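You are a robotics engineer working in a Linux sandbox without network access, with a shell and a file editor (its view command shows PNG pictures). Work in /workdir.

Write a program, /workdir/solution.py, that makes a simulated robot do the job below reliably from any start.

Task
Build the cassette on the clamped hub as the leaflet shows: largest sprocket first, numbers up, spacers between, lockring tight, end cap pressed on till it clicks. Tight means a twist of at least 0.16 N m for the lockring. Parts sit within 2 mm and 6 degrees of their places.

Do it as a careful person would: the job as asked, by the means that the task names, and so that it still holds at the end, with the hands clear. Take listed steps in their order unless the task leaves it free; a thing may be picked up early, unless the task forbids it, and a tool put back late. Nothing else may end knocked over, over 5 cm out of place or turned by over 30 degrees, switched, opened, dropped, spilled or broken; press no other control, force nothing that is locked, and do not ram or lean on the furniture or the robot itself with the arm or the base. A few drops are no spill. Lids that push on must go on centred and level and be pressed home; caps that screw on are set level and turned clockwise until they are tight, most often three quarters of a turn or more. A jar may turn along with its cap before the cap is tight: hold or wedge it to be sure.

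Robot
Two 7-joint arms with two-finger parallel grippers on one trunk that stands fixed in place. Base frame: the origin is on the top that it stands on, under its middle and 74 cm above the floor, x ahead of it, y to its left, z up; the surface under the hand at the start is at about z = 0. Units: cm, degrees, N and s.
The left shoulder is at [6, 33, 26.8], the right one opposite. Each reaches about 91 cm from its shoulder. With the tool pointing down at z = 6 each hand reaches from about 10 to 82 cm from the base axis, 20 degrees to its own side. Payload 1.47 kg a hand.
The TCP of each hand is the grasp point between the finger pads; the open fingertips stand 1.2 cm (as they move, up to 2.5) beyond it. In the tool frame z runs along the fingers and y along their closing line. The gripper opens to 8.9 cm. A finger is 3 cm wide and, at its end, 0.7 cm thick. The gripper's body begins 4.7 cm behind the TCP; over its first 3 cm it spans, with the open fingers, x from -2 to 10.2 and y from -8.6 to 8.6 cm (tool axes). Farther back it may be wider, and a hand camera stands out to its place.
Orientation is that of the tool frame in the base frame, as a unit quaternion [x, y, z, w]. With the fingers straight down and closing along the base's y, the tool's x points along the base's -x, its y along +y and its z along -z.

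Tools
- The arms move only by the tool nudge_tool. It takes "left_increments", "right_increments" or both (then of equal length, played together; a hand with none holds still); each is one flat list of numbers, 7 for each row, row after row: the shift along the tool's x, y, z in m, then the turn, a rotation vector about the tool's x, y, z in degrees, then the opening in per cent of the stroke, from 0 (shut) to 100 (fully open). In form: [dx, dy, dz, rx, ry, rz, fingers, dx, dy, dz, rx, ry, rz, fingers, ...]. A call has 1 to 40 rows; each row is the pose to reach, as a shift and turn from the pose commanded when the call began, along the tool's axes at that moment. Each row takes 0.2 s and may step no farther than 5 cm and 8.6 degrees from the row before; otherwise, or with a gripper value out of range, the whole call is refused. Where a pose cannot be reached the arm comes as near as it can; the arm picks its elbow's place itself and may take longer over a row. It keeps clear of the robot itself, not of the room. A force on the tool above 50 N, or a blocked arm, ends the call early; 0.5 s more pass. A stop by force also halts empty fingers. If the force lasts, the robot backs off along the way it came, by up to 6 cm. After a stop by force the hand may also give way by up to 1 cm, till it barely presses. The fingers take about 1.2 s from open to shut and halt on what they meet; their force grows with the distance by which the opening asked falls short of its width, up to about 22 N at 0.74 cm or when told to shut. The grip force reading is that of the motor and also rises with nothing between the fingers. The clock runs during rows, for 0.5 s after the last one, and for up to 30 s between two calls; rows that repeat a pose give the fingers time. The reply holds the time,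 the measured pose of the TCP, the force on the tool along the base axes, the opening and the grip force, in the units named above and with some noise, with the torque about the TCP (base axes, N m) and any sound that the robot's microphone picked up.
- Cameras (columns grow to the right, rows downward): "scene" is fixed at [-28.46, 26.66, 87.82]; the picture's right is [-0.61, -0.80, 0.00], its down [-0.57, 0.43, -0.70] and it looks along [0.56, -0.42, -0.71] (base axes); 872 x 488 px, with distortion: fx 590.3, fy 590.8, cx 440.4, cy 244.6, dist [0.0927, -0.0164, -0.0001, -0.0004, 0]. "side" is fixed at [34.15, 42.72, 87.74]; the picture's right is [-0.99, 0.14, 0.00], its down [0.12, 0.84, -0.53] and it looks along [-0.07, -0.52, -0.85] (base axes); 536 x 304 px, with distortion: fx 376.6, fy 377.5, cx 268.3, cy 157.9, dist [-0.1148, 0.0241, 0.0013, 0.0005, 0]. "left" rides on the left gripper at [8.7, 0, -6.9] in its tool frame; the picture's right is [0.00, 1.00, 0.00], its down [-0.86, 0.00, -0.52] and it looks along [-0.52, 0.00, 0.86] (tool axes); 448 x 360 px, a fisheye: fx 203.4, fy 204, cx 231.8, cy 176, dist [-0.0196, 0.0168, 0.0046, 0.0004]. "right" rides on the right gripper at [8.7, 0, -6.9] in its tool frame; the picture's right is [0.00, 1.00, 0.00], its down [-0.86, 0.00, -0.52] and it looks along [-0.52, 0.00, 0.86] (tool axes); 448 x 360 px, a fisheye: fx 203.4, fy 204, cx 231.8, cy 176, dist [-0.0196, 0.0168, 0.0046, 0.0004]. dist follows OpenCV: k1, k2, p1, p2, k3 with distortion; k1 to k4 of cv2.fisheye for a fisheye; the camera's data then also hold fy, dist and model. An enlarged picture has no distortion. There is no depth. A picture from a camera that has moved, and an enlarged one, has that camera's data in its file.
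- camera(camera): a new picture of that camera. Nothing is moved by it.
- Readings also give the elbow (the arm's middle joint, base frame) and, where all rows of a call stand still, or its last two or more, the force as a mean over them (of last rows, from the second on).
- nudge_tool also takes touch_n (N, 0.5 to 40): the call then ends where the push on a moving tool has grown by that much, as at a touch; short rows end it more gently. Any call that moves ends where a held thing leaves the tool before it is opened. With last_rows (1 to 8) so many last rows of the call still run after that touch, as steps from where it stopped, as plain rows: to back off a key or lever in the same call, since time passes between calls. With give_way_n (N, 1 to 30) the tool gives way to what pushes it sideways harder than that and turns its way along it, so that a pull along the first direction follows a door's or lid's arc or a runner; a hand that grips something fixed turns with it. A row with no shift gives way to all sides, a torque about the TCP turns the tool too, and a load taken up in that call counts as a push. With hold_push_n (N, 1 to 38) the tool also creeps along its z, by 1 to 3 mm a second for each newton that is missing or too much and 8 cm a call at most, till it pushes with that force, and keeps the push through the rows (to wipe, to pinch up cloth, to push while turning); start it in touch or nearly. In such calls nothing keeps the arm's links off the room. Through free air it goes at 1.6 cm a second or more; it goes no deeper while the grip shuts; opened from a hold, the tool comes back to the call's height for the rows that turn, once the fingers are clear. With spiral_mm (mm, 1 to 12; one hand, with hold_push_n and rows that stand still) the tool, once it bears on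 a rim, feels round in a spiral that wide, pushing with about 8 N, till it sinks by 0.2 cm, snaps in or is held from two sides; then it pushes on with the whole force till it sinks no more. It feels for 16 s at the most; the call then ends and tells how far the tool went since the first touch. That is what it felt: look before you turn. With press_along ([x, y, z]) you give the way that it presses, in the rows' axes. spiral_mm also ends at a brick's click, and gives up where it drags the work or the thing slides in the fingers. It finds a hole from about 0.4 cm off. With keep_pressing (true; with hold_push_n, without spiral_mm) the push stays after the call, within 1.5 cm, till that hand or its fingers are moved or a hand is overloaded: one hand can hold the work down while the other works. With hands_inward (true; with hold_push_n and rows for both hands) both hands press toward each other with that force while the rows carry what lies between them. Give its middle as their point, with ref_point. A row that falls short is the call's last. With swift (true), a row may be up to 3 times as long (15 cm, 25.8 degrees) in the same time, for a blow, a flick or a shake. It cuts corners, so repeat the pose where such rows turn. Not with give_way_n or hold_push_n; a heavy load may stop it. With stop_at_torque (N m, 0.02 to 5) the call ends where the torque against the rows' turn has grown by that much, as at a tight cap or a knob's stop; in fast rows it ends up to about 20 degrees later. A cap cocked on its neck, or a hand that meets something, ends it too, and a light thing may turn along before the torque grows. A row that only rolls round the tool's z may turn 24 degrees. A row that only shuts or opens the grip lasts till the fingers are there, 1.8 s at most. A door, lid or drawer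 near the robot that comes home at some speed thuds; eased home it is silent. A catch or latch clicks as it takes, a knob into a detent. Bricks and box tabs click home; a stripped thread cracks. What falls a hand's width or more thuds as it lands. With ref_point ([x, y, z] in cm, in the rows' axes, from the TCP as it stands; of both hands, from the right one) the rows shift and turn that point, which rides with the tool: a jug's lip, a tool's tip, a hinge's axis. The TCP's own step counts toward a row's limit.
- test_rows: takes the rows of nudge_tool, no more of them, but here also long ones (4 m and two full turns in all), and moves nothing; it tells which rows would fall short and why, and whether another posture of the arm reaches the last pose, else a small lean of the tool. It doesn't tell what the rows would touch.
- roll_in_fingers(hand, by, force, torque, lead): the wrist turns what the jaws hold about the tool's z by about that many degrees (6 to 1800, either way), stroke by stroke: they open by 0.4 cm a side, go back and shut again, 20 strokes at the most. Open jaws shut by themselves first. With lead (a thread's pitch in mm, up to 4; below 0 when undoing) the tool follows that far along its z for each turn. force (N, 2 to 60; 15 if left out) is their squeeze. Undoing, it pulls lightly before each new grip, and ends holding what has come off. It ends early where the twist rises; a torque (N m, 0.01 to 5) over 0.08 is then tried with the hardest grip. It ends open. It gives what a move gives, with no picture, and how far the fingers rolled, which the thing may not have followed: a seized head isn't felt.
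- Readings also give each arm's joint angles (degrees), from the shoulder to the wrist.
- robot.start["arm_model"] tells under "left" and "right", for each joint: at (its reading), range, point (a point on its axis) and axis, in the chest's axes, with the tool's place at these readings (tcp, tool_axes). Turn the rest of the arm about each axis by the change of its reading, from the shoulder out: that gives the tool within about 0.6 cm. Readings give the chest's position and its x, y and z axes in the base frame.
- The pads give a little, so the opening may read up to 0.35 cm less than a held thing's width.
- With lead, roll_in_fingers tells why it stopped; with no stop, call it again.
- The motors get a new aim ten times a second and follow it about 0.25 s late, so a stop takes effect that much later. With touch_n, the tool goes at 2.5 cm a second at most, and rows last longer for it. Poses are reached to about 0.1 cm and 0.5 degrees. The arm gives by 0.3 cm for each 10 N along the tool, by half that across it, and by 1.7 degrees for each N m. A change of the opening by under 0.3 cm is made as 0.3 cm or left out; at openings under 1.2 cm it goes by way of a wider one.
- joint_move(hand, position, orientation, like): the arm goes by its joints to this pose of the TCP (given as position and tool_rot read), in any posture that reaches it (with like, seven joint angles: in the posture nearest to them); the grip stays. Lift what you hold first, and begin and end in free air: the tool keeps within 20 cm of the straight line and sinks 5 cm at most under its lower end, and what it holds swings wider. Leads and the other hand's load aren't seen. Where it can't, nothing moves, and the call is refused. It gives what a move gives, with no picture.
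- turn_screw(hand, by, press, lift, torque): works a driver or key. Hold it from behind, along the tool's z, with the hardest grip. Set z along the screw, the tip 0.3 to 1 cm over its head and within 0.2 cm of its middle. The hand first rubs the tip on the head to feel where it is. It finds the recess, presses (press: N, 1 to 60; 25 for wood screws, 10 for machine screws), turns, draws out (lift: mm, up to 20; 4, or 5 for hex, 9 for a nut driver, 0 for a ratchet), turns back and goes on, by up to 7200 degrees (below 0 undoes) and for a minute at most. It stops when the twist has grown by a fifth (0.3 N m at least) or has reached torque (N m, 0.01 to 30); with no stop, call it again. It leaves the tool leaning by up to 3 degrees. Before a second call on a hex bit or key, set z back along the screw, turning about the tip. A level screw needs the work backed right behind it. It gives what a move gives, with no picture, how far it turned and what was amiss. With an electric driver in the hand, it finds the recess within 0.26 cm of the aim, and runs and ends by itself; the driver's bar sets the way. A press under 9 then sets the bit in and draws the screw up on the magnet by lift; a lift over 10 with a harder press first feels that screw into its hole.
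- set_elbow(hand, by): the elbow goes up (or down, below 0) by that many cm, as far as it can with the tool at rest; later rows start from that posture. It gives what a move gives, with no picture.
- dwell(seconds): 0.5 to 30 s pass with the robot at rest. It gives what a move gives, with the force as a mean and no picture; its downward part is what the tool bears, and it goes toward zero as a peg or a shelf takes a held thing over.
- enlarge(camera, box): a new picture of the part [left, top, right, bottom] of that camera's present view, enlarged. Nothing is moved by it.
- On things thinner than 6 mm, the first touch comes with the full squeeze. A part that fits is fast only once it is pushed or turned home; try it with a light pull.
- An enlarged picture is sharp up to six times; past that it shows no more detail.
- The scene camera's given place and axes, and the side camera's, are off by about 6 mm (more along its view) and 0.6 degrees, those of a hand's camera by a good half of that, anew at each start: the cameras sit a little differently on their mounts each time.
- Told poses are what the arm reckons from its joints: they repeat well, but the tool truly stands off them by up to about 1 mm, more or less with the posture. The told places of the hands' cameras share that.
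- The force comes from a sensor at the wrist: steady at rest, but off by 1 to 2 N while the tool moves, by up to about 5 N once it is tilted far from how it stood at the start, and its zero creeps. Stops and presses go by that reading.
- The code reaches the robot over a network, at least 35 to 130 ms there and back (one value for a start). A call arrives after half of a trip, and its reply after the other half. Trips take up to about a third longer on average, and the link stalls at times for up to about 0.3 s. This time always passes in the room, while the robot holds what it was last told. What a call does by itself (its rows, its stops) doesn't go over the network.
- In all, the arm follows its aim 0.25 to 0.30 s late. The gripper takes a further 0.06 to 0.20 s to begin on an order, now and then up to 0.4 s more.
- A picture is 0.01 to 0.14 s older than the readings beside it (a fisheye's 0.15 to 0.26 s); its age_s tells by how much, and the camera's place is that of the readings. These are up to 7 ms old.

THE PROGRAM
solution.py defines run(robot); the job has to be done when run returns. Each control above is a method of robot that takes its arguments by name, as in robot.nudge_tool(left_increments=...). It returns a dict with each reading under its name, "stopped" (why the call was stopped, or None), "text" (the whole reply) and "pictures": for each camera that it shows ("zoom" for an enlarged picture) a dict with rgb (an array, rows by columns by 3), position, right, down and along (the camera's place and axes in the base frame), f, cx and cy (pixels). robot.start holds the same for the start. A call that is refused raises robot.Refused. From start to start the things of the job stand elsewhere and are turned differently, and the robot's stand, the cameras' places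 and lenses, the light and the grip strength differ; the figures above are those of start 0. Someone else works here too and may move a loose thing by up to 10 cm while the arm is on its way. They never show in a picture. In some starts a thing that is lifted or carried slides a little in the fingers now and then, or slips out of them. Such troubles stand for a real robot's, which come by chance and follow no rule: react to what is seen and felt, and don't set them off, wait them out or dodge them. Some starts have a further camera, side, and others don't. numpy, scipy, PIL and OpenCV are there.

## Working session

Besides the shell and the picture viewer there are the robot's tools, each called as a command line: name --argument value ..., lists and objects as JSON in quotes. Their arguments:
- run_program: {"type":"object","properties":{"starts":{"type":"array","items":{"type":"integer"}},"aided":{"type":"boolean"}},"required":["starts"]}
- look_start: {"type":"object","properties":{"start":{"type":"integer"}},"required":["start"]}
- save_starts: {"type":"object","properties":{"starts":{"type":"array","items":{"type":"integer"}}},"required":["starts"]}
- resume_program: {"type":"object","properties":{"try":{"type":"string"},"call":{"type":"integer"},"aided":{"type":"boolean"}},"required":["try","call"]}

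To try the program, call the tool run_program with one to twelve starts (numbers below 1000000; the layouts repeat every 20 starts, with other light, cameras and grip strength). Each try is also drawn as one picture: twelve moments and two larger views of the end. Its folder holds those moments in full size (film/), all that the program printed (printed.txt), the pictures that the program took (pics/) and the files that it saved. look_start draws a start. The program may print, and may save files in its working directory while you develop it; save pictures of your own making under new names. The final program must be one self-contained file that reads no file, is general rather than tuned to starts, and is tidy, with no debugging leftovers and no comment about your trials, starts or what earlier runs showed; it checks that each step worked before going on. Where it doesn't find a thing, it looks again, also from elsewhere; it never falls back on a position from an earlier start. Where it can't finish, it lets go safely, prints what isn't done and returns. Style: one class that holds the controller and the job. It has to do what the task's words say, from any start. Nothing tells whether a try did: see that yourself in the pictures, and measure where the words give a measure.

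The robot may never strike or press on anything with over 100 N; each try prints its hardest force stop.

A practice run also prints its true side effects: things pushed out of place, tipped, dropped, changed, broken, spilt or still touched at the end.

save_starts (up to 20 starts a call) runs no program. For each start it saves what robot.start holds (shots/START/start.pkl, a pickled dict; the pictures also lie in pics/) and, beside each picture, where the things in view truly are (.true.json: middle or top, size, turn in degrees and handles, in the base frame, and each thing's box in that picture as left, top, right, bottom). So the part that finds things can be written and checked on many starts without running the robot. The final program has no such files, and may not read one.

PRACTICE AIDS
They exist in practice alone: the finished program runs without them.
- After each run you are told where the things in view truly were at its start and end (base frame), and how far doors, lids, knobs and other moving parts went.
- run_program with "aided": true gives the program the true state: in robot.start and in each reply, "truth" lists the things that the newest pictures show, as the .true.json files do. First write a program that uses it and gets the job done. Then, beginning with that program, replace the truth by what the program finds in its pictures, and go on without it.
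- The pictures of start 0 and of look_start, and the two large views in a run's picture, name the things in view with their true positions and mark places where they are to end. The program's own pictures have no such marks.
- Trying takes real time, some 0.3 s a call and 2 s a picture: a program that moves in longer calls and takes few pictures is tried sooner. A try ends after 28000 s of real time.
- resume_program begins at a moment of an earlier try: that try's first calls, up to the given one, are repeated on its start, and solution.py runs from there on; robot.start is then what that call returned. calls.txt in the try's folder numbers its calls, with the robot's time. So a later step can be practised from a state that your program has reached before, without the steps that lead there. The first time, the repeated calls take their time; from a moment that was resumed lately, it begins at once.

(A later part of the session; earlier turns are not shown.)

```bash
cd /workdir && cat src/p7_find.py src/p8_survey.py src/p8b_astray.py
```

```text
    # ------------------------------------------------------------------ finding things

    def hub_guesses(self, pictures):
        """Places where pictures from above show a bright flange over a blue vice, the likeliest first."""
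        step, score = 0.25, 0
        apart = np.linalg.norm(grid(4.5, step), axis=-1)
        flange, around, vice = (apart > 2.1) & (apart < 3.0), (apart > 3.3) & (apart < 4.2), apart < 4.5
        for picture in pictures:
            for z, mix, pattern in ((FLANGE_TOP, GREY, flange / flange.sum() - around / around.sum()),
                                    (1.0, BLUE, 2 * vice / vice.sum())):
                points, tone = self.plan_view(picture, level((28, 0), z), 27, step)
                score += cv2.filter2D(np.nan_to_num(tone @ mix - np.nanmedian(tone @ mix)), -1, pattern)
        return self.peaks(points * [1, 1, 0], np.where(points[..., 0] < 43, score, 0), 0.3, 4)

    def hub_model(self, xy, rise=0.0, flange=True):
        """The circles of the hub as seen from above; rise lifts them, to allow for the camera's height."""
        rings = [(0.855, 14.8, -1), (0.593, 16.1, 1), (0.5, AXLE_TOP, -1)] + [(FLANGE_RADIUS, FLANGE_TOP, -1)] * flange
        return np.vstack([circle(level(xy, z + rise), radius)[:, ::way] for radius, z, way in rings])

    def bare_hub(self, picture, guess):
        """The hub's axis and how much nearer it looks than it should, in a picture from above; None if not there."""
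        spots = level(guess, 0) + grid(1.5, 0.1).reshape(-1, 3)
        flange = circle(UP * FLANGE_TOP, FLANGE_RADIUS)[:, ::-1]
        spot = spots[self.support(picture, flange + spots[:, None, None], GREY, 0.2 * picture["f"] / 24).argmax()]
        values, _ = self.fit(picture, lambda v: flange + v, spot, GREY, 10)
        values, share = self.fit(picture, lambda v: self.hub_model(v, v[2]), values, GREY, 3)
        self.log('bare hub', values, share)  #DBG
        return values if share > 0.6 else None

    def spline_phase(self, picture, xy, rise):
        """The bearing of one of the hub's splines, from the bright spots that their ends make."""
        angles = np.arange(360)
        ring = np.array([1.565, 1.59])[:, None, None] * heading(angles) + level(xy, BODY_TOP + rise)
        tone = (sample(picture["tone"], self.project(picture, ring)) @ GREY).mean(0)
        return np.angle(tone @ np.exp(2j * np.pi * angles / SPLINE_PITCH), deg=True) * SPLINE_PITCH / 360

    def pegged_spacers(self, picture):
        """The top middles of the spacers that a picture shows on their pegs."""
        step, eye = 0.15, self.camera(picture)[0]
        points, tone = self.plan_view(picture, level(self.hub, PEG_TOP), 30, step)
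        grey = np.nan_to_num(tone @ GREY, nan=float(np.nanmean(tone)))
        apart = np.hypot(*np.mgrid[-17:18, -17:18]) * step
        pattern = -np.exp(-0.5 * ((apart - (SPACER_RADIUS + PEG_RADIUS) / 2) / 0.2) ** 2)
        score = cv2.matchTemplate(grey, pattern.astype(np.float32), cv2.TM_CCOEFF_NORMED)
        found = []
        for guess in self.peaks(points[17:-17, 17:-17], score, 0.5, 3.5):
            shape = np.vstack([silhouette(circle(guess, SPACER_RADIUS), SPACER_THICK, eye), circle(guess, PEG_RADIUS)[:, ::-1]])
            shift, share = self.fit(picture, lambda v: shape + level(v, 0), (0, 0), GREY, 2.5)
            if share > 0.6:
                found.append(guess + level(shift, 0))
        return found

    def rack_guesses(self, pictures):
        """Middles and yaws of the wooden boards that may be racks, nearest to the hub first."""
        step = 0.3
        views = [self.plan_view(picture, level(self.hub, RACK_TOP), 51, step) for picture in pictures]
        blue = np.ma.masked_invalid([tone @ BLUE for _, tone in views])
        wood = np.clip((np.ma.median(blue, (1, 2))[:, None, None] - blue) / 0.25, 0, 1).mean(0).filled(0)
        yaws, scores, points = np.arange(-45, 46, 3), [], views[0][0]
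        for yaw in yaws:
            out = (np.abs(grid(14.4, step) @ turn(UP, yaw))[..., :2] - RACK_HALF).max(-1)
            inside, margin = out < 0, (out > 0.2) & (out < 1.2)
            scores.append(cv2.filter2D(wood.astype(np.float32), -1, inside / inside.sum() - margin / margin.sum()))
        found = self.peaks(points, np.max(scores, 0), 0.35, 9)
        return [(p, yaws[np.argmax(scores, 0)[(points == p).all(-1)][0]])
                for p in sorted(found, key=lambda p: np.linalg.norm(p - self.hub))]

    def slots(self, picture, middle, yaw):
        """The floors of a rack's slots, each with the axes of a plate that stands in it with its number to the robot."""
        axes = turn(UP, yaw)
        corners = np.array([(1, -1, 0), (1, 1, 0), (-1, 1, 0), (-1, -1, 0)]) * (*RACK_HALF, 0)
        shape = silhouette(polygon(corners, 16), RACK_TOP, self.eye(picture, middle, axes))
        middle, axes, share = self.locate(picture, shape, middle, axes, BLUE, 2.4, 8, (0, 1, 5))
        self.log('rack', middle, bearing_of(axes[:, 0]), share)  #DBG
        standing = turn(axes[:, 1], 2) @ np.column_stack([-UP, -axes[:, 1], -axes[:, 0]])
        return [(level(middle + axes[:, 0] * (SLOT_PITCH * n - 0.35), SLOT_FLOOR), standing) for n in range(-2, 3)]

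    def showing(self, picture, k, middle, axes):
        """The edges of a standing plate that show above the rack, in its own axes."""
        shape = plate_edges(k, self.eye(picture, middle, axes))
        return shape[(shape @ axes[2] + middle[2]).min(1) > RACK_TOP]

    def standing_plate(self, picture, k, middle, axes, half):
        """Finds a plate that stands within half cm of a pose: its middle, its axes and how well it fits."""
        def settle(start, tried):
            shape = self.showing(picture, k, start, tried)
            start = self.locate(picture, shape @ tried.T, start, LEVEL, EITHER, half, free=(0, 1), reach=[3])[0]
            return self.locate(picture, shape, start, tried, EITHER, 0.1, 4, range(6), reach=(4, 2))

        side = np.cross(UP, axes[:, 2])
        found = max((settle(middle, turn(side, lean) @ axes) for lean in (-4, -2, 0, 2)), key=share_of)
        if found[2] < 0.6:
            rolled = [found[1] @ turn(UP, angle) for angle in range(0, 360, 3)]
            shapes = [self.showing(picture, k, found[0], a)[::2] @ a.T + found[0] for a in rolled]
            spots = (grid(0.3, 0.1) @ found[1].T).reshape(-1, 1, 1, 3)
            best = np.argmax([self.agreement(picture, shape + spots).max() for shape in shapes])
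            found = max(found, settle(found[0], rolled[best]), key=share_of)
        self.log('standing', k, found[0], found[0] - middle, np.degrees(found[1][:, 2] - axes[:, 2]), np.degrees(found[1][:, 0] - axes[:, 0]), found[2])  #DBG
        return found

    def find_plate(self, picture, k, middle, axes, half, swing, pinched_by=None):
        shape = plate_edges(k, self.eye(picture, middle, axes))
        if pinched_by:
            p, tool = self.pose(pinched_by)
            x, _, z = ((shape.mean(1) @ axes.T + middle - p) @ tool).T
            shape = shape[(np.abs(x) > 1.8) | (z > finger_reach(0) + 0.3)]
        return self.locate(picture, shape, middle, axes, EITHER, half, swing, range(6))

    def find_axle(self, picture):
        shape = self.hub_model(ORIGIN, flange=False)
        return self.locate(picture, shape, self.axis[picture["hand"]], LEVEL, GREY, 0.6, free=(0, 1), reach=[3])[0]

    def find_stack(self, hand):
        """The hub's axis for this hand: halfway between its calibration and what the stacked plates' rims show now."""
        guess = self.axis[hand]
        picture = self.snap(hand, level(guess, 11.5), 7.5)
        eye, rims = self.eye(picture, guess), []
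        for k, yaw in self.stacked.items():
            rim = rim_shape(k) @ turn(UP, yaw).T + UP * (seat(k) + PLATE_THICK / 2)
            rim = rim[unit(rim.mean(1)[:, :2]) @ unit(eye[:2]) > -0.35]
            rims += [rim, rim[flanks(rim, eye)] - UP * PLATE_THICK]
        axis, _, share = self.locate(picture, np.vstack(rims), guess, LEVEL, EITHER, 0.3, reach=[3])
        self.log('stack', axis - guess, share)  #DBG
        return level((axis + guess) / 2, axis[2]) if share > 0.25 else guess

    def spacer_shows(self, hand, middle):
        """Whether a hand's camera shows a level spacer round the splines, with the middle of its top at this place."""
        picture = self.coarsened(self.snap(hand, middle, 3.4), middle, 0.04)
        eye = self.eye(picture, middle)
        rim, heights = round_edges("pegged spacer", eye), np.linspace(middle[2], AXLE_TOP, 30)
        foot = rim.mean(1, keepdims=True)
        sight = foot + (eye - foot) * (heights[:, None] - middle[2] - foot[..., 2:]) / eye[2]
        shows = (np.linalg.norm(sight[..., :2], axis=2) > np.where(heights < BODY_TOP + 0.1, 1.85, 1.0)).all(1)
        if shows.sum() < 5:
            return False
        seen, _, share = self.locate(picture, rim[shows], middle, LEVEL, GREY, 0.15, free=(0, 1), reach=[3])
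        self.log('spacer shows', 'held' if not self.opening[hand] else 'free', middle[2], (seen - middle) @ self.pose(hand)[1], shows.sum(), share)  #DBG
        return share > 0.77 and np.linalg.norm(seen - middle) < 0.2

    def find_round(self, picture, name, top, half, axes=LEVEL, held=False):
        """Finds a round part whose top is within half cm of a place: that top, the part's axes and how well it fits."""
        picture = self.coarsened(picture, top, 0.07 if name == "lockring" else 0.025)
        shape = round_edges(name, self.eye(picture, top, axes))
        reach = (20, 8, 3) if held and half > 0.5 else (8, 3)
        return self.locate(picture, shape, top, axes, ROUND[name][3], half, free=range(5 if held else 3), reach=reach)

    def loose_guesses(self, picture, name):
        """Places on the bench near the hub where a picture may show this part, the likeliest first."""
        radius, _, _, mix, height, _ = ROUND[name]
        step = 0.15
        points, tone = self.plan_view(picture, level(self.hub, height * 0.7), 30, step)
        tone = np.nan_to_num(tone @ mix, nan=float(np.nanmedian(tone @ mix)))
        apart = np.linalg.norm(grid(radius + 1.5, step), axis=-1)
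        part = (apart < radius - 0.1) & (apart >= ROUND[name][1])
        around = (apart > radius + 0.5) & (apart < radius + 1.5)
        score = cv2.filter2D(tone, -1, around / around.sum() - part / part.sum())
        near = np.linalg.norm((points - self.hub)[..., :2], axis=-1)
        score[(near > 29) | (near < 4) | (points[..., 0] > self.hub[0] + 16)] = 0
        return [level(p, height) for p in self.peaks(points, score, 0.3, 3)]

    # ------------------------------------------------------------------ survey

    def find_hub(self):
        """Looks over the bench with both hands and checks the likeliest places of the hub from close by."""
        for x, y in ((27, 12), (33, 5)):
            for hand, eye in zip(HANDS, np.array([(x, y, 47.0), (x, -y, 47.0)])):
                self.park(OTHER[hand])
                self.look(hand, eye, level(eye, 0))
                self.wide.append(self.wide_snap(hand, level(eye, 0), 60))
            for guess in self.hub_guesses(self.wide)[:3]:
                self.look("right", level(guess, 34), guess)
                seen = self.bare_hub(self.snap("right", level(guess, 12), 4.5), guess)
                if seen is not None:
                    self.hub = level(seen, 0)
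                    self.boxes = self.room(self.hub)
                    return
        raise RuntimeError("the hub is not to be seen")

    def calibrate(self, hand):
        """Finds a camera's mount error and the hub's axis, from how hub and spacers look at two bearings."""
        self.park(OTHER[hand])
        close, bearings = [], range(0, 360, 20)
        for _ in range(5):
            bearing = self.look(hand, level(self.hub, 34), self.hub, bearings)
            bearings = range(bearing + 120, bearing + 241, 20)
            self.wide.append(self.wide_snap(hand, self.hub, 30))
            picture = self.snap(hand, level(self.hub, 12), 4.5)
            seen = self.bare_hub(picture, self.hub)
            if seen is not None:
                close.append((picture, self.project(picture, self.hub_model(seen, seen[2])[::12, 0])))
                self.phase = self.spline_phase(picture, seen, seen[2])
            if len(close) == 2:
                break
        else:
            raise RuntimeError("the hub does not show from above")
        rings, sightings = [], []
        for picture in self.wide:
            for ring in self.pegged_spacers(picture) if picture["hand"] == hand else []:
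                n = next((n for n, known in enumerate(rings) if np.linalg.norm(ring - known) < 2), len(rings))
                rings += [ring] * (n == len(rings))
                sightings.append((picture, n, self.project(picture, ring)))

        def misses(v):
            mount, axis, places = v[:6], v[6:8], v[8:].reshape(-1, 2)
            far = [(self.project(p, level(places[n], PEG_TOP), mount) - at) * 350 / p["f"] for p, n, at in sightings]
            near = [(self.project(p, self.hub_model(axis)[::12, 0], mount) - at) * 730 / p["f"] for p, at in close]
            return np.r_[np.ravel(far), np.ravel(near), mount[:3] / 0.5, mount[3:] / 0.4]

        guess = np.r_[np.zeros(6), self.hub[:2], np.reshape(rings, (-1, 3))[:, :2].ravel()]
        found = least_squares(misses, guess, loss="soft_l1").x
        self.mount[hand], self.axis[hand] = found[:6], level(found[6:8], 0)
        self.spacers = [level(xy, PEG_TOP) for xy in found[8:].reshape(-1, 2)]
        self.log('calib', hand, found[:8], self.phase, len(rings), len(sightings))  #DBG

    def rack_contents(self, pictures, middle, yaw, wanted):
        """A rack's slots, and for each one how much the pictures speak for each of the wanted plates."""
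        spots = grid(0.4, 0.1).reshape(-1, 1, 1, 3)

        def evidence(k, foot, axes):
            p = foot - axes[:, 0] * PLATES[k][1]
            return sum(self.support(picture, self.showing(picture, k, p, axes)[::2] @ axes.T + p + spots, EITHER).max()
                       ** 0.5 for picture in pictures)

        readings = [self.slots(picture, middle, yaw) for picture in pictures]
        return max(((slots, np.array([[evidence(k, *slot) for k in wanted] for slot in slots])) for slots in readings),
                   key=lambda reading: reading[1].max(1).sum())

    def find_racked(self, wide):
        """Finds the racks in wide pictures, then looks at each from two sides to tell which plate stands where."""
        wanted = [k for k in range(len(PLATES)) if k not in self.stacked]
        slots, scores = [], []
        guesses = [(p, yaw) for p, yaw in self.rack_guesses(wide) if np.linalg.norm(p - self.hub) > 15]
        for side in (1, -1):
            for middle, yaw in [(p, yaw) for p, yaw in guesses if (p - self.hub)[1] * side > 0][:1]:
                eyes = [level(middle + heading(yaw) * ahead, 38) for ahead in (9, -13)]
                pictures = [self.overview(eye, middle + 2 * UP, 15) for eye in eyes]
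                stands, score = self.rack_contents(pictures, middle, yaw, wanted)
                slots += stands
                scores += list(score)
        rows, columns = linear_sum_assignment(np.reshape(scores, (-1, len(wanted))), maximize=True)
        self.racked = {wanted[c]: (slots[r][0] - slots[r][1][:, 0] * PLATES[wanted[c]][1], slots[r][1])
                       for r, c in zip(rows, columns)}
        self.log('racked', [wanted[c] for c in columns], np.array([scores[r][c] for r, c in zip(rows, columns)], float))  #DBG

    def survey(self):
        self.wide = []
        for hand in HANDS:
            self.grip(hand, STROKE)
        self.find_hub()
        for hand in HANDS[::-1]:
            self.calibrate(hand)
        self.hub = (self.axis["left"] + self.axis["right"]) / 2
        self.find_racked(self.wide)

    def viewpoints(self):
        """Pictures of the bench round the hub from one place after another, beginning with another one each time."""
        places = np.array([(-10, 0, 40), (-4, 12, 40), (-4, -12, 40), (-14, 8, 32), (-14, -8, 32), (4, 0, 42)])
        for place in np.roll(places, -self.searches, 0):
            self.searches += 1
            try:
                picture = self.overview(self.hub + place, self.hub + place * [1, 1, 0] / 2, 28)
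            except RuntimeError:
                continue
            yield picture

    # ------------------------------------------------------------------ finding dropped parts

    def search(self, height):
        """Pictures in threes for depth: first of the place where a part went missing, then of the whole bench."""
        missed = self.hub if self.missed is None else self.missed
        bench = [self.hub + (x, y, 0) for x in (5, -10) for y in (-20, 0, 20)]
        bench.sort(key=lambda place: np.linalg.norm(place - missed))
        for place, aside in [(missed, (7, 0)), (missed, (-12, 0))] + [(place, (0, 0)) for place in bench]:
            eye, target = level(place[:2] + aside, height), level(place, 3)
            poses = [self.camera_pose(eye, target, b) for b in range(0, 360, 20)]
            steps = np.array([ORIGIN, *CAMERA_AXES.T[:2]]) * height / 8
            tracks = [[(p + axes @ step, axes) for step in steps] for p, axes in poses]
            try:
                hand, n = self.send(tracks, STROKE)
            except RuntimeError:
                continue
            pictures = []
            for pose in tracks[n]:
                self.glide(hand, [pose], rest=2)
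                pictures.append(self.wide_snap(hand, target, height / 2))
            yield pictures

    def relief(self, pictures):
        """The height of what each edge pixel of the first picture shows, from how it shifts in the others."""
        details = [np.tanh((p["tone"] - cv2.GaussianBlur(p["tone"], (0, 0), 2.5)) / 0.1) for p in pictures]
        pixels, heights = np.indices(details[0].shape[1::-1]).T, np.arange(-1, 17, 0.25)
        misses = []
        for z in heights:
            points = self.on_level(pictures[0], pixels, z)
            miss = sum(np.abs(sample(detail, self.project(picture, points)) - details[0]).sum(2)
                       for picture, detail in zip(pictures[1:], details[1:]))
            misses.append(cv2.GaussianBlur(miss, (0, 0), 1.5))
        sure = np.median(misses, 0) - np.min(misses, 0) > 1.0
        return np.where(sure, heights[np.argmin(misses, 0)], np.nan).astype(np.float32)

    def hoops(self, pictures, outer, inner):
        """Middles and axes of the likeliest flat parts with edges at two radii, from circles through edge points."""
        relief = self.relief(pictures)
        rows, columns = np.nonzero(np.isfinite(relief))
        self.cloud = self.on_level(pictures[0], np.c_[columns, rows], relief[rows, columns])
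        points = self.rng.permutation(self.cloud)[:3000]
        i, j = np.nonzero(np.abs(cdist(points, points) / outer - 1.55) < 0.5)
        a, b = points[j] - points[i], points[np.roll(j, 1)] - points[i]
        normals = np.cross(a, b) + 1e-9
        spokes = np.cross((a ** 2).sum(1, keepdims=True) * b - (b ** 2).sum(1, keepdims=True) * a, normals)
        spokes /= 2 * (normals ** 2).sum(1, keepdims=True)
        fits = np.flatnonzero(np.abs(np.linalg.norm(spokes, axis=1) - outer) < 0.2)
        fits = self.rng.permutation(fits)[:40000]
        middles, spokes = (points[i] + spokes)[fits], unit(spokes[fits])
        normals = unit(normals[fits] * np.sign(normals[fits, 2:]))
        axes = np.stack([spokes, np.cross(normals, spokes), normals], 2)
        score = 0
        for radius, weight in ((outer, 1), (inner, 0.5), (outer + 1.2, -0.7)):
            edge = middles[:, None] + circle(ORIGIN, radius, 32)[:, 0] @ axes.transpose(0, 2, 1)
            off = np.abs(sample(relief, self.project(pictures[0], edge)) - edge[..., 2])
            score += weight * np.nan_to_num(np.maximum(1 - off / 0.8, 0)).mean(1)
        for _ in range(22):
            best = score.argmax()
            yield middles[best], axes[best]
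            score[np.linalg.norm(middles - middles[best], axis=1) < 1] = -1

    def snags(self, tracks, opening, middle, axes, radius):
        """For each way to grasp a flat part, how much else the last search showed where the open hand would be."""
        local = (self.cloud - middle) @ axes
        others = self.cloud[(np.abs(local[:, 2]) > 0.8) | (np.hypot(*local[:, :2].T) > radius + 0.3)]
        x, y, z = np.moveaxis([(others - p) @ tool for p, tool in (track[2] for track in tracks)], 2, 0)
        fingers = (np.abs(x) < 1.7) & (np.abs(np.abs(y) - opening / 2 - 0.35) < 0.65)
        knuckles = (np.abs(x) < 2.5) & (np.abs(y) < 5.5 + 0.36 * opening) & (z < -3.5)
        camera = (np.abs(x - 4) < 7.5) & (np.abs(y) < 2.5) & (z < -5.5)
        return np.minimum(((fingers | knuckles | camera) & (z < finger_reach(opening) - 0.3)).sum(1), 400)

    def send_tight(self, tracks, opening, extra):
        """Sends a hand to a loose part; if need be, the berth round leaflets and other kits is cut bit by bit."""
        for ease in (0, 3, 6, 9):
            self.boxes = self.room(self.hub, ease=ease)
            self.log('ease', ease)  #DBG
            try:
                return self.send(tracks, opening, extra)
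            except RuntimeError:
                continue
            finally:
                self.boxes = self.room(self.hub)
        raise RuntimeError("neither arm can get to the part")

    def number_shows(self, picture, k, middle, axes):
        """Whether a sprocket's near face bears its number: fine dark strokes near the rim, at the end of a spoke."""
        radius = max(PLATES[k][1] - 0.92, 1.93)
        angles = np.arange(20, 360, SPLINE_PITCH)[:, None] + np.degrees(np.linspace(-0.7, 0.7, 36) / radius)
        band = np.multiply.outer(radius + np.linspace(-0.1, 0.1, 5), heading(angles))
        tones = sample(picture["tone"], self.project(picture, middle + (band + UP * PLATE_THICK / 2) @ axes.T)) @ GREY
        ink = cv2.morphologyEx(np.nan_to_num(tones).reshape(-1, 36), cv2.MORPH_BLACKHAT, np.ones((1, 11), np.uint8))
        faintest_digit = ink[:, 8:29].reshape(5, 9, 3, 7).mean((0, 3)).min(1)
        self.log('number', k, faintest_digit.max() - np.median(faintest_digit))  #DBG
        return faintest_digit.max() - np.median(faintest_digit) > 0.045

    def stray_plate(self, k):
        """The middle and axes of a plate that may lie or stand anywhere; both None if it is not found."""
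        for pictures in self.search(40):
            found = [(ORIGIN, LEVEL, 0)]
            guesses = list(self.hoops(pictures, PLATES[k][1] - 0.3 * (k > 0), 1.8))
            for middle, axes in guesses + axle_poses(k, self.hub, LEVEL, 60, [17]):
                shape = plate_edges(k, self.eye(pictures[0], middle, axes))
                middle, axes, _ = self.locate(pictures[0], shape, middle, axes, EITHER, 0.5, 180, range(6), (3, 2))
                edges = shape @ axes.T + middle
                if edges[..., 2].min() > -0.8:
                    found.append((middle, axes, np.mean([self.agreement(picture, edges) for picture in pictures])))
            middle, axes, share = max(found, key=share_of)
            self.log('stray', k, middle, np.degrees(np.arccos(axes[2, 2])), share)  #DBG
            if share > 0.33:
                return middle, axes
        return None, None

    def stray_spacer(self):
        """The middle of the top and the axes of a spacer that is off its peg or askew on it; None if none is found."""
        for pictures in self.search(28):
            found = [(ORIGIN, LEVEL, 0)]
            for middle, axes in self.hoops(pictures, SPACER_RADIUS, SPACER_BORE):
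                top, axes, _ = self.find_round(pictures[0], "spacer", middle, 0.3, axes, True)
                shapes = [round_edges("spacer", self.eye(p, top, axes)) @ axes.T + top for p in pictures]
                pegged = axes[2, 2] > 0.98 and abs(top[2] - PEG_TOP) < 0.5
                if not pegged and -0.3 < top[2] < 9 and abs(top[1] - self.hub[1]) < 29:
                    found.append((top, axes, np.mean([self.support(*pair, GREY) for pair in zip(pictures, shapes)])))
            top, axes, share = max(found, key=share_of)
            self.log('stray spacer', top, np.degrees(np.arccos(axes[2, 2])), share)  #DBG
            if share > 0.71:
                return top, axes
        return None
```

```bash
cd /workdir && cat src/p9_plate.py
```

```text
    # ------------------------------------------------------------------ plates

    @staticmethod
    def bite(k):
        """How far from a plate's middle the TCP holds it: deep, but clear of the hub if the plate is fed that way."""
        return finger_reach(0) + (0.6 if k >= FIRST_SMALL else max(2.3, PLATES[k][1] - 4.5))

    def pick_track(self, k, lean, flip):
        middle, plate = self.racked[k]
        face = plate[:, 2]
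        rise = unit(UP - face * face[2])
        along = turn(face, lean) @ -rise
        grasp, clear = middle - along * self.bite(k), middle - along * (PLATES[k][1] + finger_reach(0) + 1.5)
        way = [clear - along * 3 - face * 6, clear, grasp, grasp + rise * 2.5, grasp + rise * 2.5 - along * 5.5]
        return [(p, tool_frame(along, flip * face)) for p in way]

    def feed_track(self, hand, k, bearing, flip):
        """The poses that hold a pinched plate over the hub from this side, numbers up, lower it and leave it."""
        along = turn(np.cross(heading(bearing), UP), 5 if k else 8) @ -heading(bearing)
        axes = tool_frame(along, flip * unit(UP - along * along[2]))
        heights = (22, 21) if k >= FIRST_SMALL else (20, FEED_DEPTH)
        high, low = (level(self.axis[hand], z) - along * self.bite(k) for z in heights)
        return [(high, axes), (low, axes), (low - along * 6, axes)]

    def mismatch(self, k, plate):
        """The turn that brings the notches of a plate with these axes over the splines."""
        return wrap(self.phase - bearing_of(plate[:, 0]), SPLINE_PITCH) if k else 0.0

    def feeds(self, hand, k, flip, held):
        """The tracks that feed a plate with these axes in the tool frame, and what its notches make each one cost."""
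        tracks = [self.feed_track(hand, k, bearing if hand == "left" else -bearing, flip) for bearing in FEED_BEARINGS]
        turns = np.array([self.mismatch(k, track[0][1] @ held) for track in tracks])
        return tracks, 60 * np.maximum(np.abs(turns) - 5, 0) * (k < FIRST_SMALL)

    def choose_pinch(self, k):
        """Sends a hand to the pinch that suits both the rack and the hub; gives the hand, the lean and the flip."""
        holds = [(lean, flip) for lean in range(-50, 51, 10) for flip in (1, -1)]
        tracks, extra = [self.pick_track(k, *hold) for hold in holds], {}
        for hand in HANDS:
            costs = {flip: self.costs(hand, self.feeds(hand, k, flip, LEVEL)[0], 1) for flip in (1, -1)}
            extra[hand] = np.array([
                2 * abs(lean) + (costs[flip] + self.feeds(hand, k, flip, track[0][1].T @ self.racked[k][1])[1]).min()
                for (lean, flip), track in zip(holds, tracks)])
        hand, n = self.send(tracks, 1.9, extra)
        self.log('hold', k, hand, holds[n])  #DBG
        return hand, *holds[n]

    def sight_plate(self, hand, k):
        """Takes a last look at a racked plate, and forgets its place if it is not there.

        A plate that is gripped while it leans wedges in its slot, so the pose that is kept is the upright one.
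        """
        self.missed, axes = self.racked.pop(k)
        picture = self.snap(hand, self.missed, PLATES[k][1] + 2)
        middle, axes, share = self.standing_plate(picture, k, self.missed, axes, 1.5)
        if share < (0.55 if k else 0.4):
            raise RuntimeError("the plate is not in its slot")
        righting = turn(np.cross(UP, axes[:, 2]), np.degrees(axes[2, 2]))
        height = middle[2] - (SLOT_FLOOR + RACK_TOP) / 2
        self.racked[k] = middle + (UP - UP @ righting) * height, righting @ axes

    def reslot(self, k):
        """Takes a small sprocket that is too near an arm's column by its rim and stands it two slots farther off."""
        across = rim_width(k)

        def track(lean, flip):
            middle, plate = self.racked[k]
            face = unit(plate[:, 2] * [1, 1, 0])
            along, low = (turn(np.cross(face, UP), lean) @ v for v in (-UP, -face))
            grasp = middle + along * (0.3 - finger_reach(across)) - low * 0.5
            way = [-along * 8, -along * 5, ORIGIN, UP * 2.5, UP * 2.5 - face * 2 * SLOT_PITCH]
            return [(grasp + p, tool_frame(along, flip * np.cross(UP, face))) for p in way]

        holds = [(lean, flip) for lean in (45, 50, 55) for flip in (1, -1)]
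        hand, n = self.send([track(*hold) for hold in holds], across + 1.2)
        self.sight_plate(hand, k)
        way, (middle, plate) = track(*holds[n]), self.racked.pop(k)
        self.pick(hand, way, across - 0.5, across + 0.4)
        top, axes = way[-1]
        for aside in sorted(np.linspace(-0.28, 0.28, 9), key=abs):
            goal = top + plate[:, 2] * aside - UP * 2.5
            self.glide(hand, [(goal + UP * 2.2, axes), (goal, axes)], step=0.5, touch_n=4)
            if self.pose(hand)[0][2] < goal[2] + 0.9:
                break
        else:
            raise RuntimeError("the sprocket does not go into the other slot")
        self.let_go(hand, across + 1.2)
        self.shift(hand, -7 * axes[:, 2])
        self.racked[k] = middle + goal - way[2][0], plate

    def carry(self, hand, k, offset, held):
        """Notes the room that a held plate takes up."""
        rim = heading(np.arange(0, 360, 30)) @ held.T * (PLATES[k][1] - 1) + offset
        self.load[hand] = np.c_[rim, np.full(len(rim), 1.3)]

    def take_plate(self, k):
        """Pinches a racked plate; gives the hand and the plate's pose in its tool frame."""
        try:
            hand, lean, flip = self.choose_pinch(k)
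        except RuntimeError:
            if k < FIRST_SMALL or self.racked[k][0][0] > self.hub[0] - 3:
                raise
            self.reslot(k)
            hand, lean, flip = self.choose_pinch(k)
        self.sight_plate(hand, k)
        track = self.pick_track(k, lean, flip)
        offset, held = UP * self.bite(k), track[2][1].T @ self.racked.pop(k)[1]
        self.pick(hand, track, 0.04, 0.5)
        self.carry(hand, k, offset, held)
        return hand, offset, held

    @staticmethod
    def edge_track(k, middle, plate, angle, side, lean, short=0.0):
        """The way to take a lying plate between its bore and its rim, with the lower corners of leaning fingers.

        They go as deep as the bore allows, less the length short.
        """
        out, face, radius = plate @ heading(angle), plate[:, 2], PLATES[k][1]
        depth, bore = max(0.2, 0.8 * np.sin(np.radians(2 * lean)) - short), 1.65 if k else 2.0
        square = tool_frame(-face, side * out)
        axes = turn(side * out, lean) @ square
        corner = middle + out * (radius + bore) / 2 - square[:, 0] * (depth - 0.1) / np.tan(np.radians(2 * lean))
        grasp = corner - face * depth + axes @ (1.5, 0, -finger_reach(radius - bore))
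        way = (2 * face - 7 * axes[:, 2], 2.8 * face, ORIGIN, 2.5 * UP, 7 * UP + 2 * face)
        return [(grasp + p, axes) for p in way]

    def offers(self, hand, k, side, lean):
        """The poses in which a hand that has a plate by its edge holds it level over the hub for the other hand."""
        angles = np.arange(80, 131, 10) * (1 if hand == "left" else -1)
        return [self.edge_track(k, level(self.hub, 23), LEVEL, angle, side, lean)[2:3] for angle in angles]

    def choose_edge(self, k, middle, plate):
        """Sends a hand to the best way of taking a lying plate by its edge; gives the hand and that hold."""
        places, radius = PLATES[k][0] or 24, PLATES[k][1]
        angles = 90 + np.arange(0.5, places, 1 + (places > 20)) * 360 / places
        grips = [(side, lean) for side in (1, -1) for lean in ((15,) if plate[2, 2] > 0.995 else (25, 40))]
        holds = [(angle, *grip) for angle in angles for grip in grips]
        tracks = [self.edge_track(k, middle, plate, *hold) for hold in holds]
        fingers = np.array([p + np.array([(0, y, z) for y in (-1, 1) for z in (-1, 1)]) * (0, radius / 2, 1) @ axes.T
                            for p, axes in (track[2] for track in tracks)])
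        cramped = 60 * np.maximum(1 - drum_gap(fingers, 1.5, self.drums()), 0)
        cramped += self.snags(tracks, radius - 0.8, middle, plate, radius)
        steep = np.array([100 * (1 + track[2][1][2, 2]) for track in tracks])
        offering = {hand: [self.costs(hand, self.offers(hand, k, *grip), radius).min() for grip in grips]
                    for hand in HANDS}
        extra = {hand: cramped + steep + np.tile(offering[hand], len(angles)) for hand in HANDS}
        hand, n = self.send_tight(tracks, radius - 0.8, extra)
        self.log('edge', cramped[n], cramped.min(), extra[hand][n])  #DBG
        self.glide(hand, tracks[n][1:2])
        return hand, holds[n]

    def take_lying(self, k, middle, plate):
        """Takes a plate that lies or leans somewhere by its edge and holds it level over the hub.

        Gives the hand and the plate's pose in its tool frame, with the plate's z on the side of its number.
        """
        teeth, radius = PLATES[k]
        picture = self.overview(middle + 26 * unit(plate[:, 2] + UP * max(1, self.attempt)), middle, radius + 1.5)
        shape = plate_edges(k, self.eye(picture, middle, plate))
        middle, plate, _ = self.locate(picture, shape, middle, plate, EITHER, 0.4, 180, range(6), (4, 2))
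        face_up = not teeth or self.number_shows(picture, k, middle, plate)
        hand, hold = self.choose_edge(k, middle, plate)
        picture = self.snap(hand, middle, radius + 1)
        middle, plate, share = self.find_plate(picture, k, middle, plate, 0.4, 2)
        self.log('lying', k, hand, hold, middle, np.degrees(np.arccos(plate[2, 2])), share, face_up, 0.0)  #DBG
        if share < 0.3:
            raise RuntimeError("the plate is not where it was seen")
        face_up = face_up or self.number_shows(picture, k, middle, plate)
        deepest = self.edge_track(k, middle, plate, *hold)[2]
        self.glide(hand, [deepest], touch_n=4)
        track = self.edge_track(k, middle, plate, *hold, max(0, (self.pose(hand)[0] - deepest[0]) @ plate[:, 2] - 0.1))
        self.pick(hand, track, radius - 2.5, radius - 1.2, 0.45)
        offset, held = (middle - track[2][0]) @ track[2][1], track[2][1].T @ plate
        self.carry(hand, k, offset, held)
        self.go(hand, self.offers(hand, k, *hold[1:]))
        offset, held, picture = self.plate_in_hand(hand, hand, k, offset, held, rough=True)
        p, axes = self.pose(hand)
        face_up = face_up or self.number_shows(picture, k, p + axes @ offset, axes @ held)
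        return hand, offset, held if face_up else held @ turn(heading(40 * (teeth % 2)), 180)

    def pass_to_pinch(self, k, giver, offset, held):
        """The other hand pinches a plate that is held by its edge; gives that hand and the plate's pose in its frame."""
        hand, (p, axes), opening = OTHER[giver], self.pose(giver), self.width(giver) + 0.8
        middle, plate = p + axes @ offset, axes @ held
        toward = unit(axes @ np.r_[0, -offset[1], 0])
        toward = unit(toward - plate[:, 2] * (toward @ plate[:, 2]))
        tools = [tool_frame(turn(plate[:, 2], swing) @ toward, flip * plate[:, 2])
                 for swing in range(-45, 46, 15) for flip in (1, -1)]
        tracks = [[(middle - tool[:, 2] * (PLATES[k][1] + away), tool) for away in (7, 4.5)] for tool in tools]
        self.grip(hand, 1.9)
        tool = tools[self.go(hand, tracks)]
        self.close_on(hand, (middle - tool[:, 2] * self.bite(k), tool), 0.04, 0.5)
        self.let_go(giver, opening)
        self.shift(giver, -7 * axes[:, 2])
        self.carry(hand, k, UP * self.bite(k), tool.T @ plate)
        self.park(giver)
        return hand, UP * self.bite(k), tool.T @ plate

    def fetch_plate(self, k, middle, plate):
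        """Pinches a plate, in its slot or where it was seen astray; gives the hand and the plate's pose in its frame."""
        if k not in self.racked:
            if plate is not None and plate[2, 2] > 0.13:
                return self.pass_to_pinch(k, *self.take_lying(k, middle, plate))
            self.find_racked(list(islice(self.viewpoints(), 3)))
            if plate is not None:
                self.racked[k] = middle, plate @ turn(heading(40 * (PLATES[k][0] % 2)), 180 * (plate[0, 2] > 0))
        if k not in self.racked:
            raise RuntimeError("the plate is not to be seen")
        return self.take_plate(k)

    def plate_in_hand(self, viewer, hand, k, offset, held, rough):
        """Where a plate sits in a hand, as the viewer's camera sees it: its pose in the tool frame and the picture."""
        (p, axes), pinched_by = self.pose(hand), hand if hand != viewer else None
        for half, swing in ((0.2, 2), (1.2, 12), (3.2, 30))[rough:]:
            picture = self.snap(viewer, p + axes @ offset, PLATES[k][1] + max(1, half))
            middle, plate, _ = self.find_plate(picture, k, p + axes @ offset, axes @ held, half, swing, pinched_by)
            middle, plate, share = self.find_plate(picture, k, middle, plate, 0.05, 0, pinched_by)
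            self.log('in hand', k, 'slide', (middle - p) @ axes - offset, np.degrees(Rotation.from_matrix(axes.T @ plate @ held.T).as_rotvec()), share)  #DBG
            if share > 0.4:
                return (middle - p) @ axes, axes.T @ plate, picture
        raise RuntimeError("the plate does not show in the fingers")

    def release_plate(self, hand, k):
        self.let_go(hand, 0.8)
        self.shift(hand, self.aim[hand][1][:, 2] * (self.bite(k) - PLATES[k][1] - 3.6), step=1)

    def feed_plate(self, k, hand, offset, held):
        """Lines a pinched plate up under the other hand's camera, starts it on the splines and lets it slide."""
        viewer = OTHER[hand]
        self.shift(hand, -2.7 * UP, rest=0)
        self.grip(viewer, STROKE)
        self.look(viewer, level(self.axis[viewer], 36), self.axis[viewer])
        for n, twist in enumerate((0, *TWISTS)):
            offset, held, picture = self.plate_in_hand(viewer, hand, k, offset, held, rough=n == 0)
            axle, axes = self.find_axle(picture), self.pose(hand)[1]
            self.log('feed', k, self.pose(hand)[0] + axes @ offset - axle, self.mismatch(k, axes @ held))  #DBG
            axes = turn(UP, self.mismatch(k, axes @ held) + twist) @ axes
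            if n == 0:
                self.glide(hand, [(level(axle, 17.3) - axes @ offset, axes)], rest=0)
            self.glide(hand, [(level(axle, 15.2 if n else 15.7) - axes @ offset, axes)], touch_n=4)
            if n and self.thread(hand, offset, level(axle, FEED_DEPTH), axes, BODY_TOP - 0.25):
                break
            if n:
                self.glide(hand, [(level(axle, 15.7) - axes @ offset, axes)])
        else:
            raise RuntimeError("the plate does not go onto the splines")
        self.shift(hand, UP * (FEED_DEPTH - (self.aim[hand][0] + axes @ offset)[2]), rest=0)
        self.stacked[k] = bearing_of((axes @ held)[:, 0])
        self.release_plate(hand, k)
        self.shift(hand, 5 * UP, rest=0)

    def hand_over(self, k, giver, offset, held):
        """The other hand takes a pinched sprocket by its rim; gives the sprocket's pose in its tool frame.

        The fingertips go as far past it as still lets it reach the splines.
        """
        hand, across, depth = OTHER[giver], rim_width(k), np.clip(BODY_TOP - seat(k), 0.35, 1.0)
        self.shift(giver, -UP, rest=0)

        def track():
            p, axes = self.pose(giver)
            plate, away = axes @ held, bearing_of(held[2])
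            tool = tool_frame(-plate[:, 2], plate @ heading(away + 90 - wrap(away, 360 / PLATES[k][0])))
            return [(p + axes @ offset + plate[:, 2] * (finger_reach(across) + z), tool) for z in (5, 1.5, -depth)]

        self.grip(hand, min(STROKE, across + 1.6))
        load, self.load[giver] = self.load[giver], NO_LOAD
        try:
            self.go(hand, [track()])
            offset, held, _ = self.plate_in_hand(hand, giver, k, offset, held, rough=True)
            self.glide(hand, track()[1:2], touch_n=5)
            offset, held, _ = self.plate_in_hand(hand, giver, k, offset, held, rough=False)
            self.close_on(hand, track()[2], across - 0.45, across + 0.45)
        finally:
            self.load[giver] = load
        (p, axes), (q, others) = self.pose(hand), self.pose(giver)
        self.release_plate(giver, k)
        self.park(giver)
        return (q + others @ offset - p) @ axes, axes.T @ others @ held

    def lower_plate(self, k, hand, offset, held):
        """Sets a sprocket that is held by its rim on the splines."""
        for n, twist in enumerate((0, *TWISTS)):
            with suppress(RuntimeError):
                offset, held, _ = self.plate_in_hand(hand, hand, k, offset, held, rough=False)
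            axis, plate = self.find_stack(hand), self.pose(hand)[1] @ held
            yaw = bearing_of(plate[:, 0]) + self.mismatch(k, plate)
            axes = turn(UP, yaw + twist) @ held.T
            self.glide(hand, [(level(axis, 15.2 if n else 17.0) - axes @ offset, axes)], touch_n=5)
            rest = seat(k) + max(0, finger_reach(rim_width(k)) - offset[2] - 0.35)
            limit = axis[2] + np.clip(BODY_TOP - 0.2, rest + 0.13, rest + 0.5)
            if n and self.thread(hand, offset, axis + UP * (rest - 0.3), axes, limit) or n == len(TWISTS):
                break
            if n:
                self.glide(hand, [(level(axis, 17.0) - axes @ offset, axes)])
        self.stacked[k] = yaw
        self.let_go(hand, min(STROKE, rim_width(k) + 0.9))
        self.glide(hand, [(level(self.aim[hand][0], 22), axes)])

    def hub_tracks(self, hand, heights, bearings=range(0, 360, 20)):
        return [[(level(self.axis[hand], z), upright(b)) for z in heights] for b in bearings]

    def press(self, hand, top, opening, force=6, rub=None, bearings=range(0, 360, 20)):
        """Presses down with a fingertip on each side of the axle; gives how far above top the tips were stopped.

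        rub is a shift and a twist through which the fingertips drag what they press on, with a wiggle at the end.
        """
        self.park(OTHER[hand])
        self.grip(hand, opening)
        reach = finger_reach(opening)
        tracks = self.hub_tracks(hand, (22, max(16, top + 1) + reach, top + reach - 0.06 * force), bearings)
        track = tracks[self.go(hand, tracks)]
        self.glide(hand, track[1:2], rest=0)
        self.glide(hand, track[2:], step=0.4, touch_n=force)
        if rub is not None:
            p, axes = self.aim[hand]
            way = [(p + rub[0] + a / 5000 * heading(a), turn(UP, rub[1] + 3 * heading(a / 2)[1]) @ axes)
                   for a in range(0, 721, 40)]
            self.glide(hand, way, step=0.1, spin=2, hold_push_n=4)
            self.shift(hand, 0.5 * UP)
            self.glide(hand, [(level(self.aim[hand][0], track[2][0][2]), self.aim[hand][1])], step=0.3, touch_n=force)
        height = self.pose(hand)[0][2] - reach - top
        self.log('press', top, height, rub)  #DBG
        self.glide(hand, [(level(self.aim[hand][0], 20), self.aim[hand][1])])
        return height

    def plate_on_hub(self, hand, k):
        """How a plate lies on the hub: its middle from the axle's foot and its axes; None if it does not show."""
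        self.grip(hand, STROKE)
        self.look(hand, level(self.axis[hand], 36), self.axis[hand])
        picture = self.snap(hand, level(self.hub, seat(k)), PLATES[k][1] + 1.6)
        axle = self.find_axle(picture)
        poses = axle_poses(k, axle, turn(UP, self.stacked[k]), 30, (10, 25))
        middle, plate, share = max((self.find_plate(picture, k, *pose, 0.5, 20) for pose in poses), key=share_of)
        self.log('on hub', k, middle - level(axle, seat(k)), np.degrees(plate[:2, 2]), self.mismatch(k, plate), share)  #DBG
        if share < 0.35:
            return None
        self.stacked[k] = bearing_of(plate[:, 0])
        return middle - axle, plate

    def seat_plate(self, hand, k):
        """Presses a plate home; where it stays high, drags it to where the camera says that it belongs."""
        top, rub = seat(k) + PLATE_THICK / 2, None
        for n in range(6):
            height = self.press(hand, top, 3.9 if k else 5.5, 6 + n, rub, range(70 * n, 70 * n + (60 if n else 360), 20))
            if height < 0.14:
                return
            seen = self.plate_on_hub(hand, k)
            rub = (-level(seen[0], 0), self.mismatch(k, seen[1])) if seen else (ORIGIN, 12 * (-1) ** n)
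            if height < 0.24 and np.linalg.norm(rub[0]) < (0.12 if k else 0.3) and abs(rub[1]) < 3:
                return
        raise RuntimeError("the plate does not go home")

    def fit_plate(self, k):
        middle, plate = (None, None) if k in self.racked or k in self.stacked else self.stray_plate(k)
        if plate is not None and np.linalg.norm((middle - self.hub)[:2]) < 1.7:
            self.stacked[k] = bearing_of(plate[:, 0])
        hand = self.nearer_hand()
        if k not in self.stacked:
            giver, offset, held = self.fetch_plate(k, middle, plate)
            self.go(giver, *self.feeds(giver, k, np.sign(held[1, 2]), held))
            hand = OTHER[giver]
            if k < FIRST_SMALL:
                self.feed_plate(k, giver, offset, held)
            else:
                self.lower_plate(k, hand, *self.hand_over(k, giver, offset, held))
        self.seat_plate(hand, k)

    def nearer_hand(self):
        return min(HANDS, key=lambda hand: np.linalg.norm(self.pose(hand)[0] - self.hub))
```

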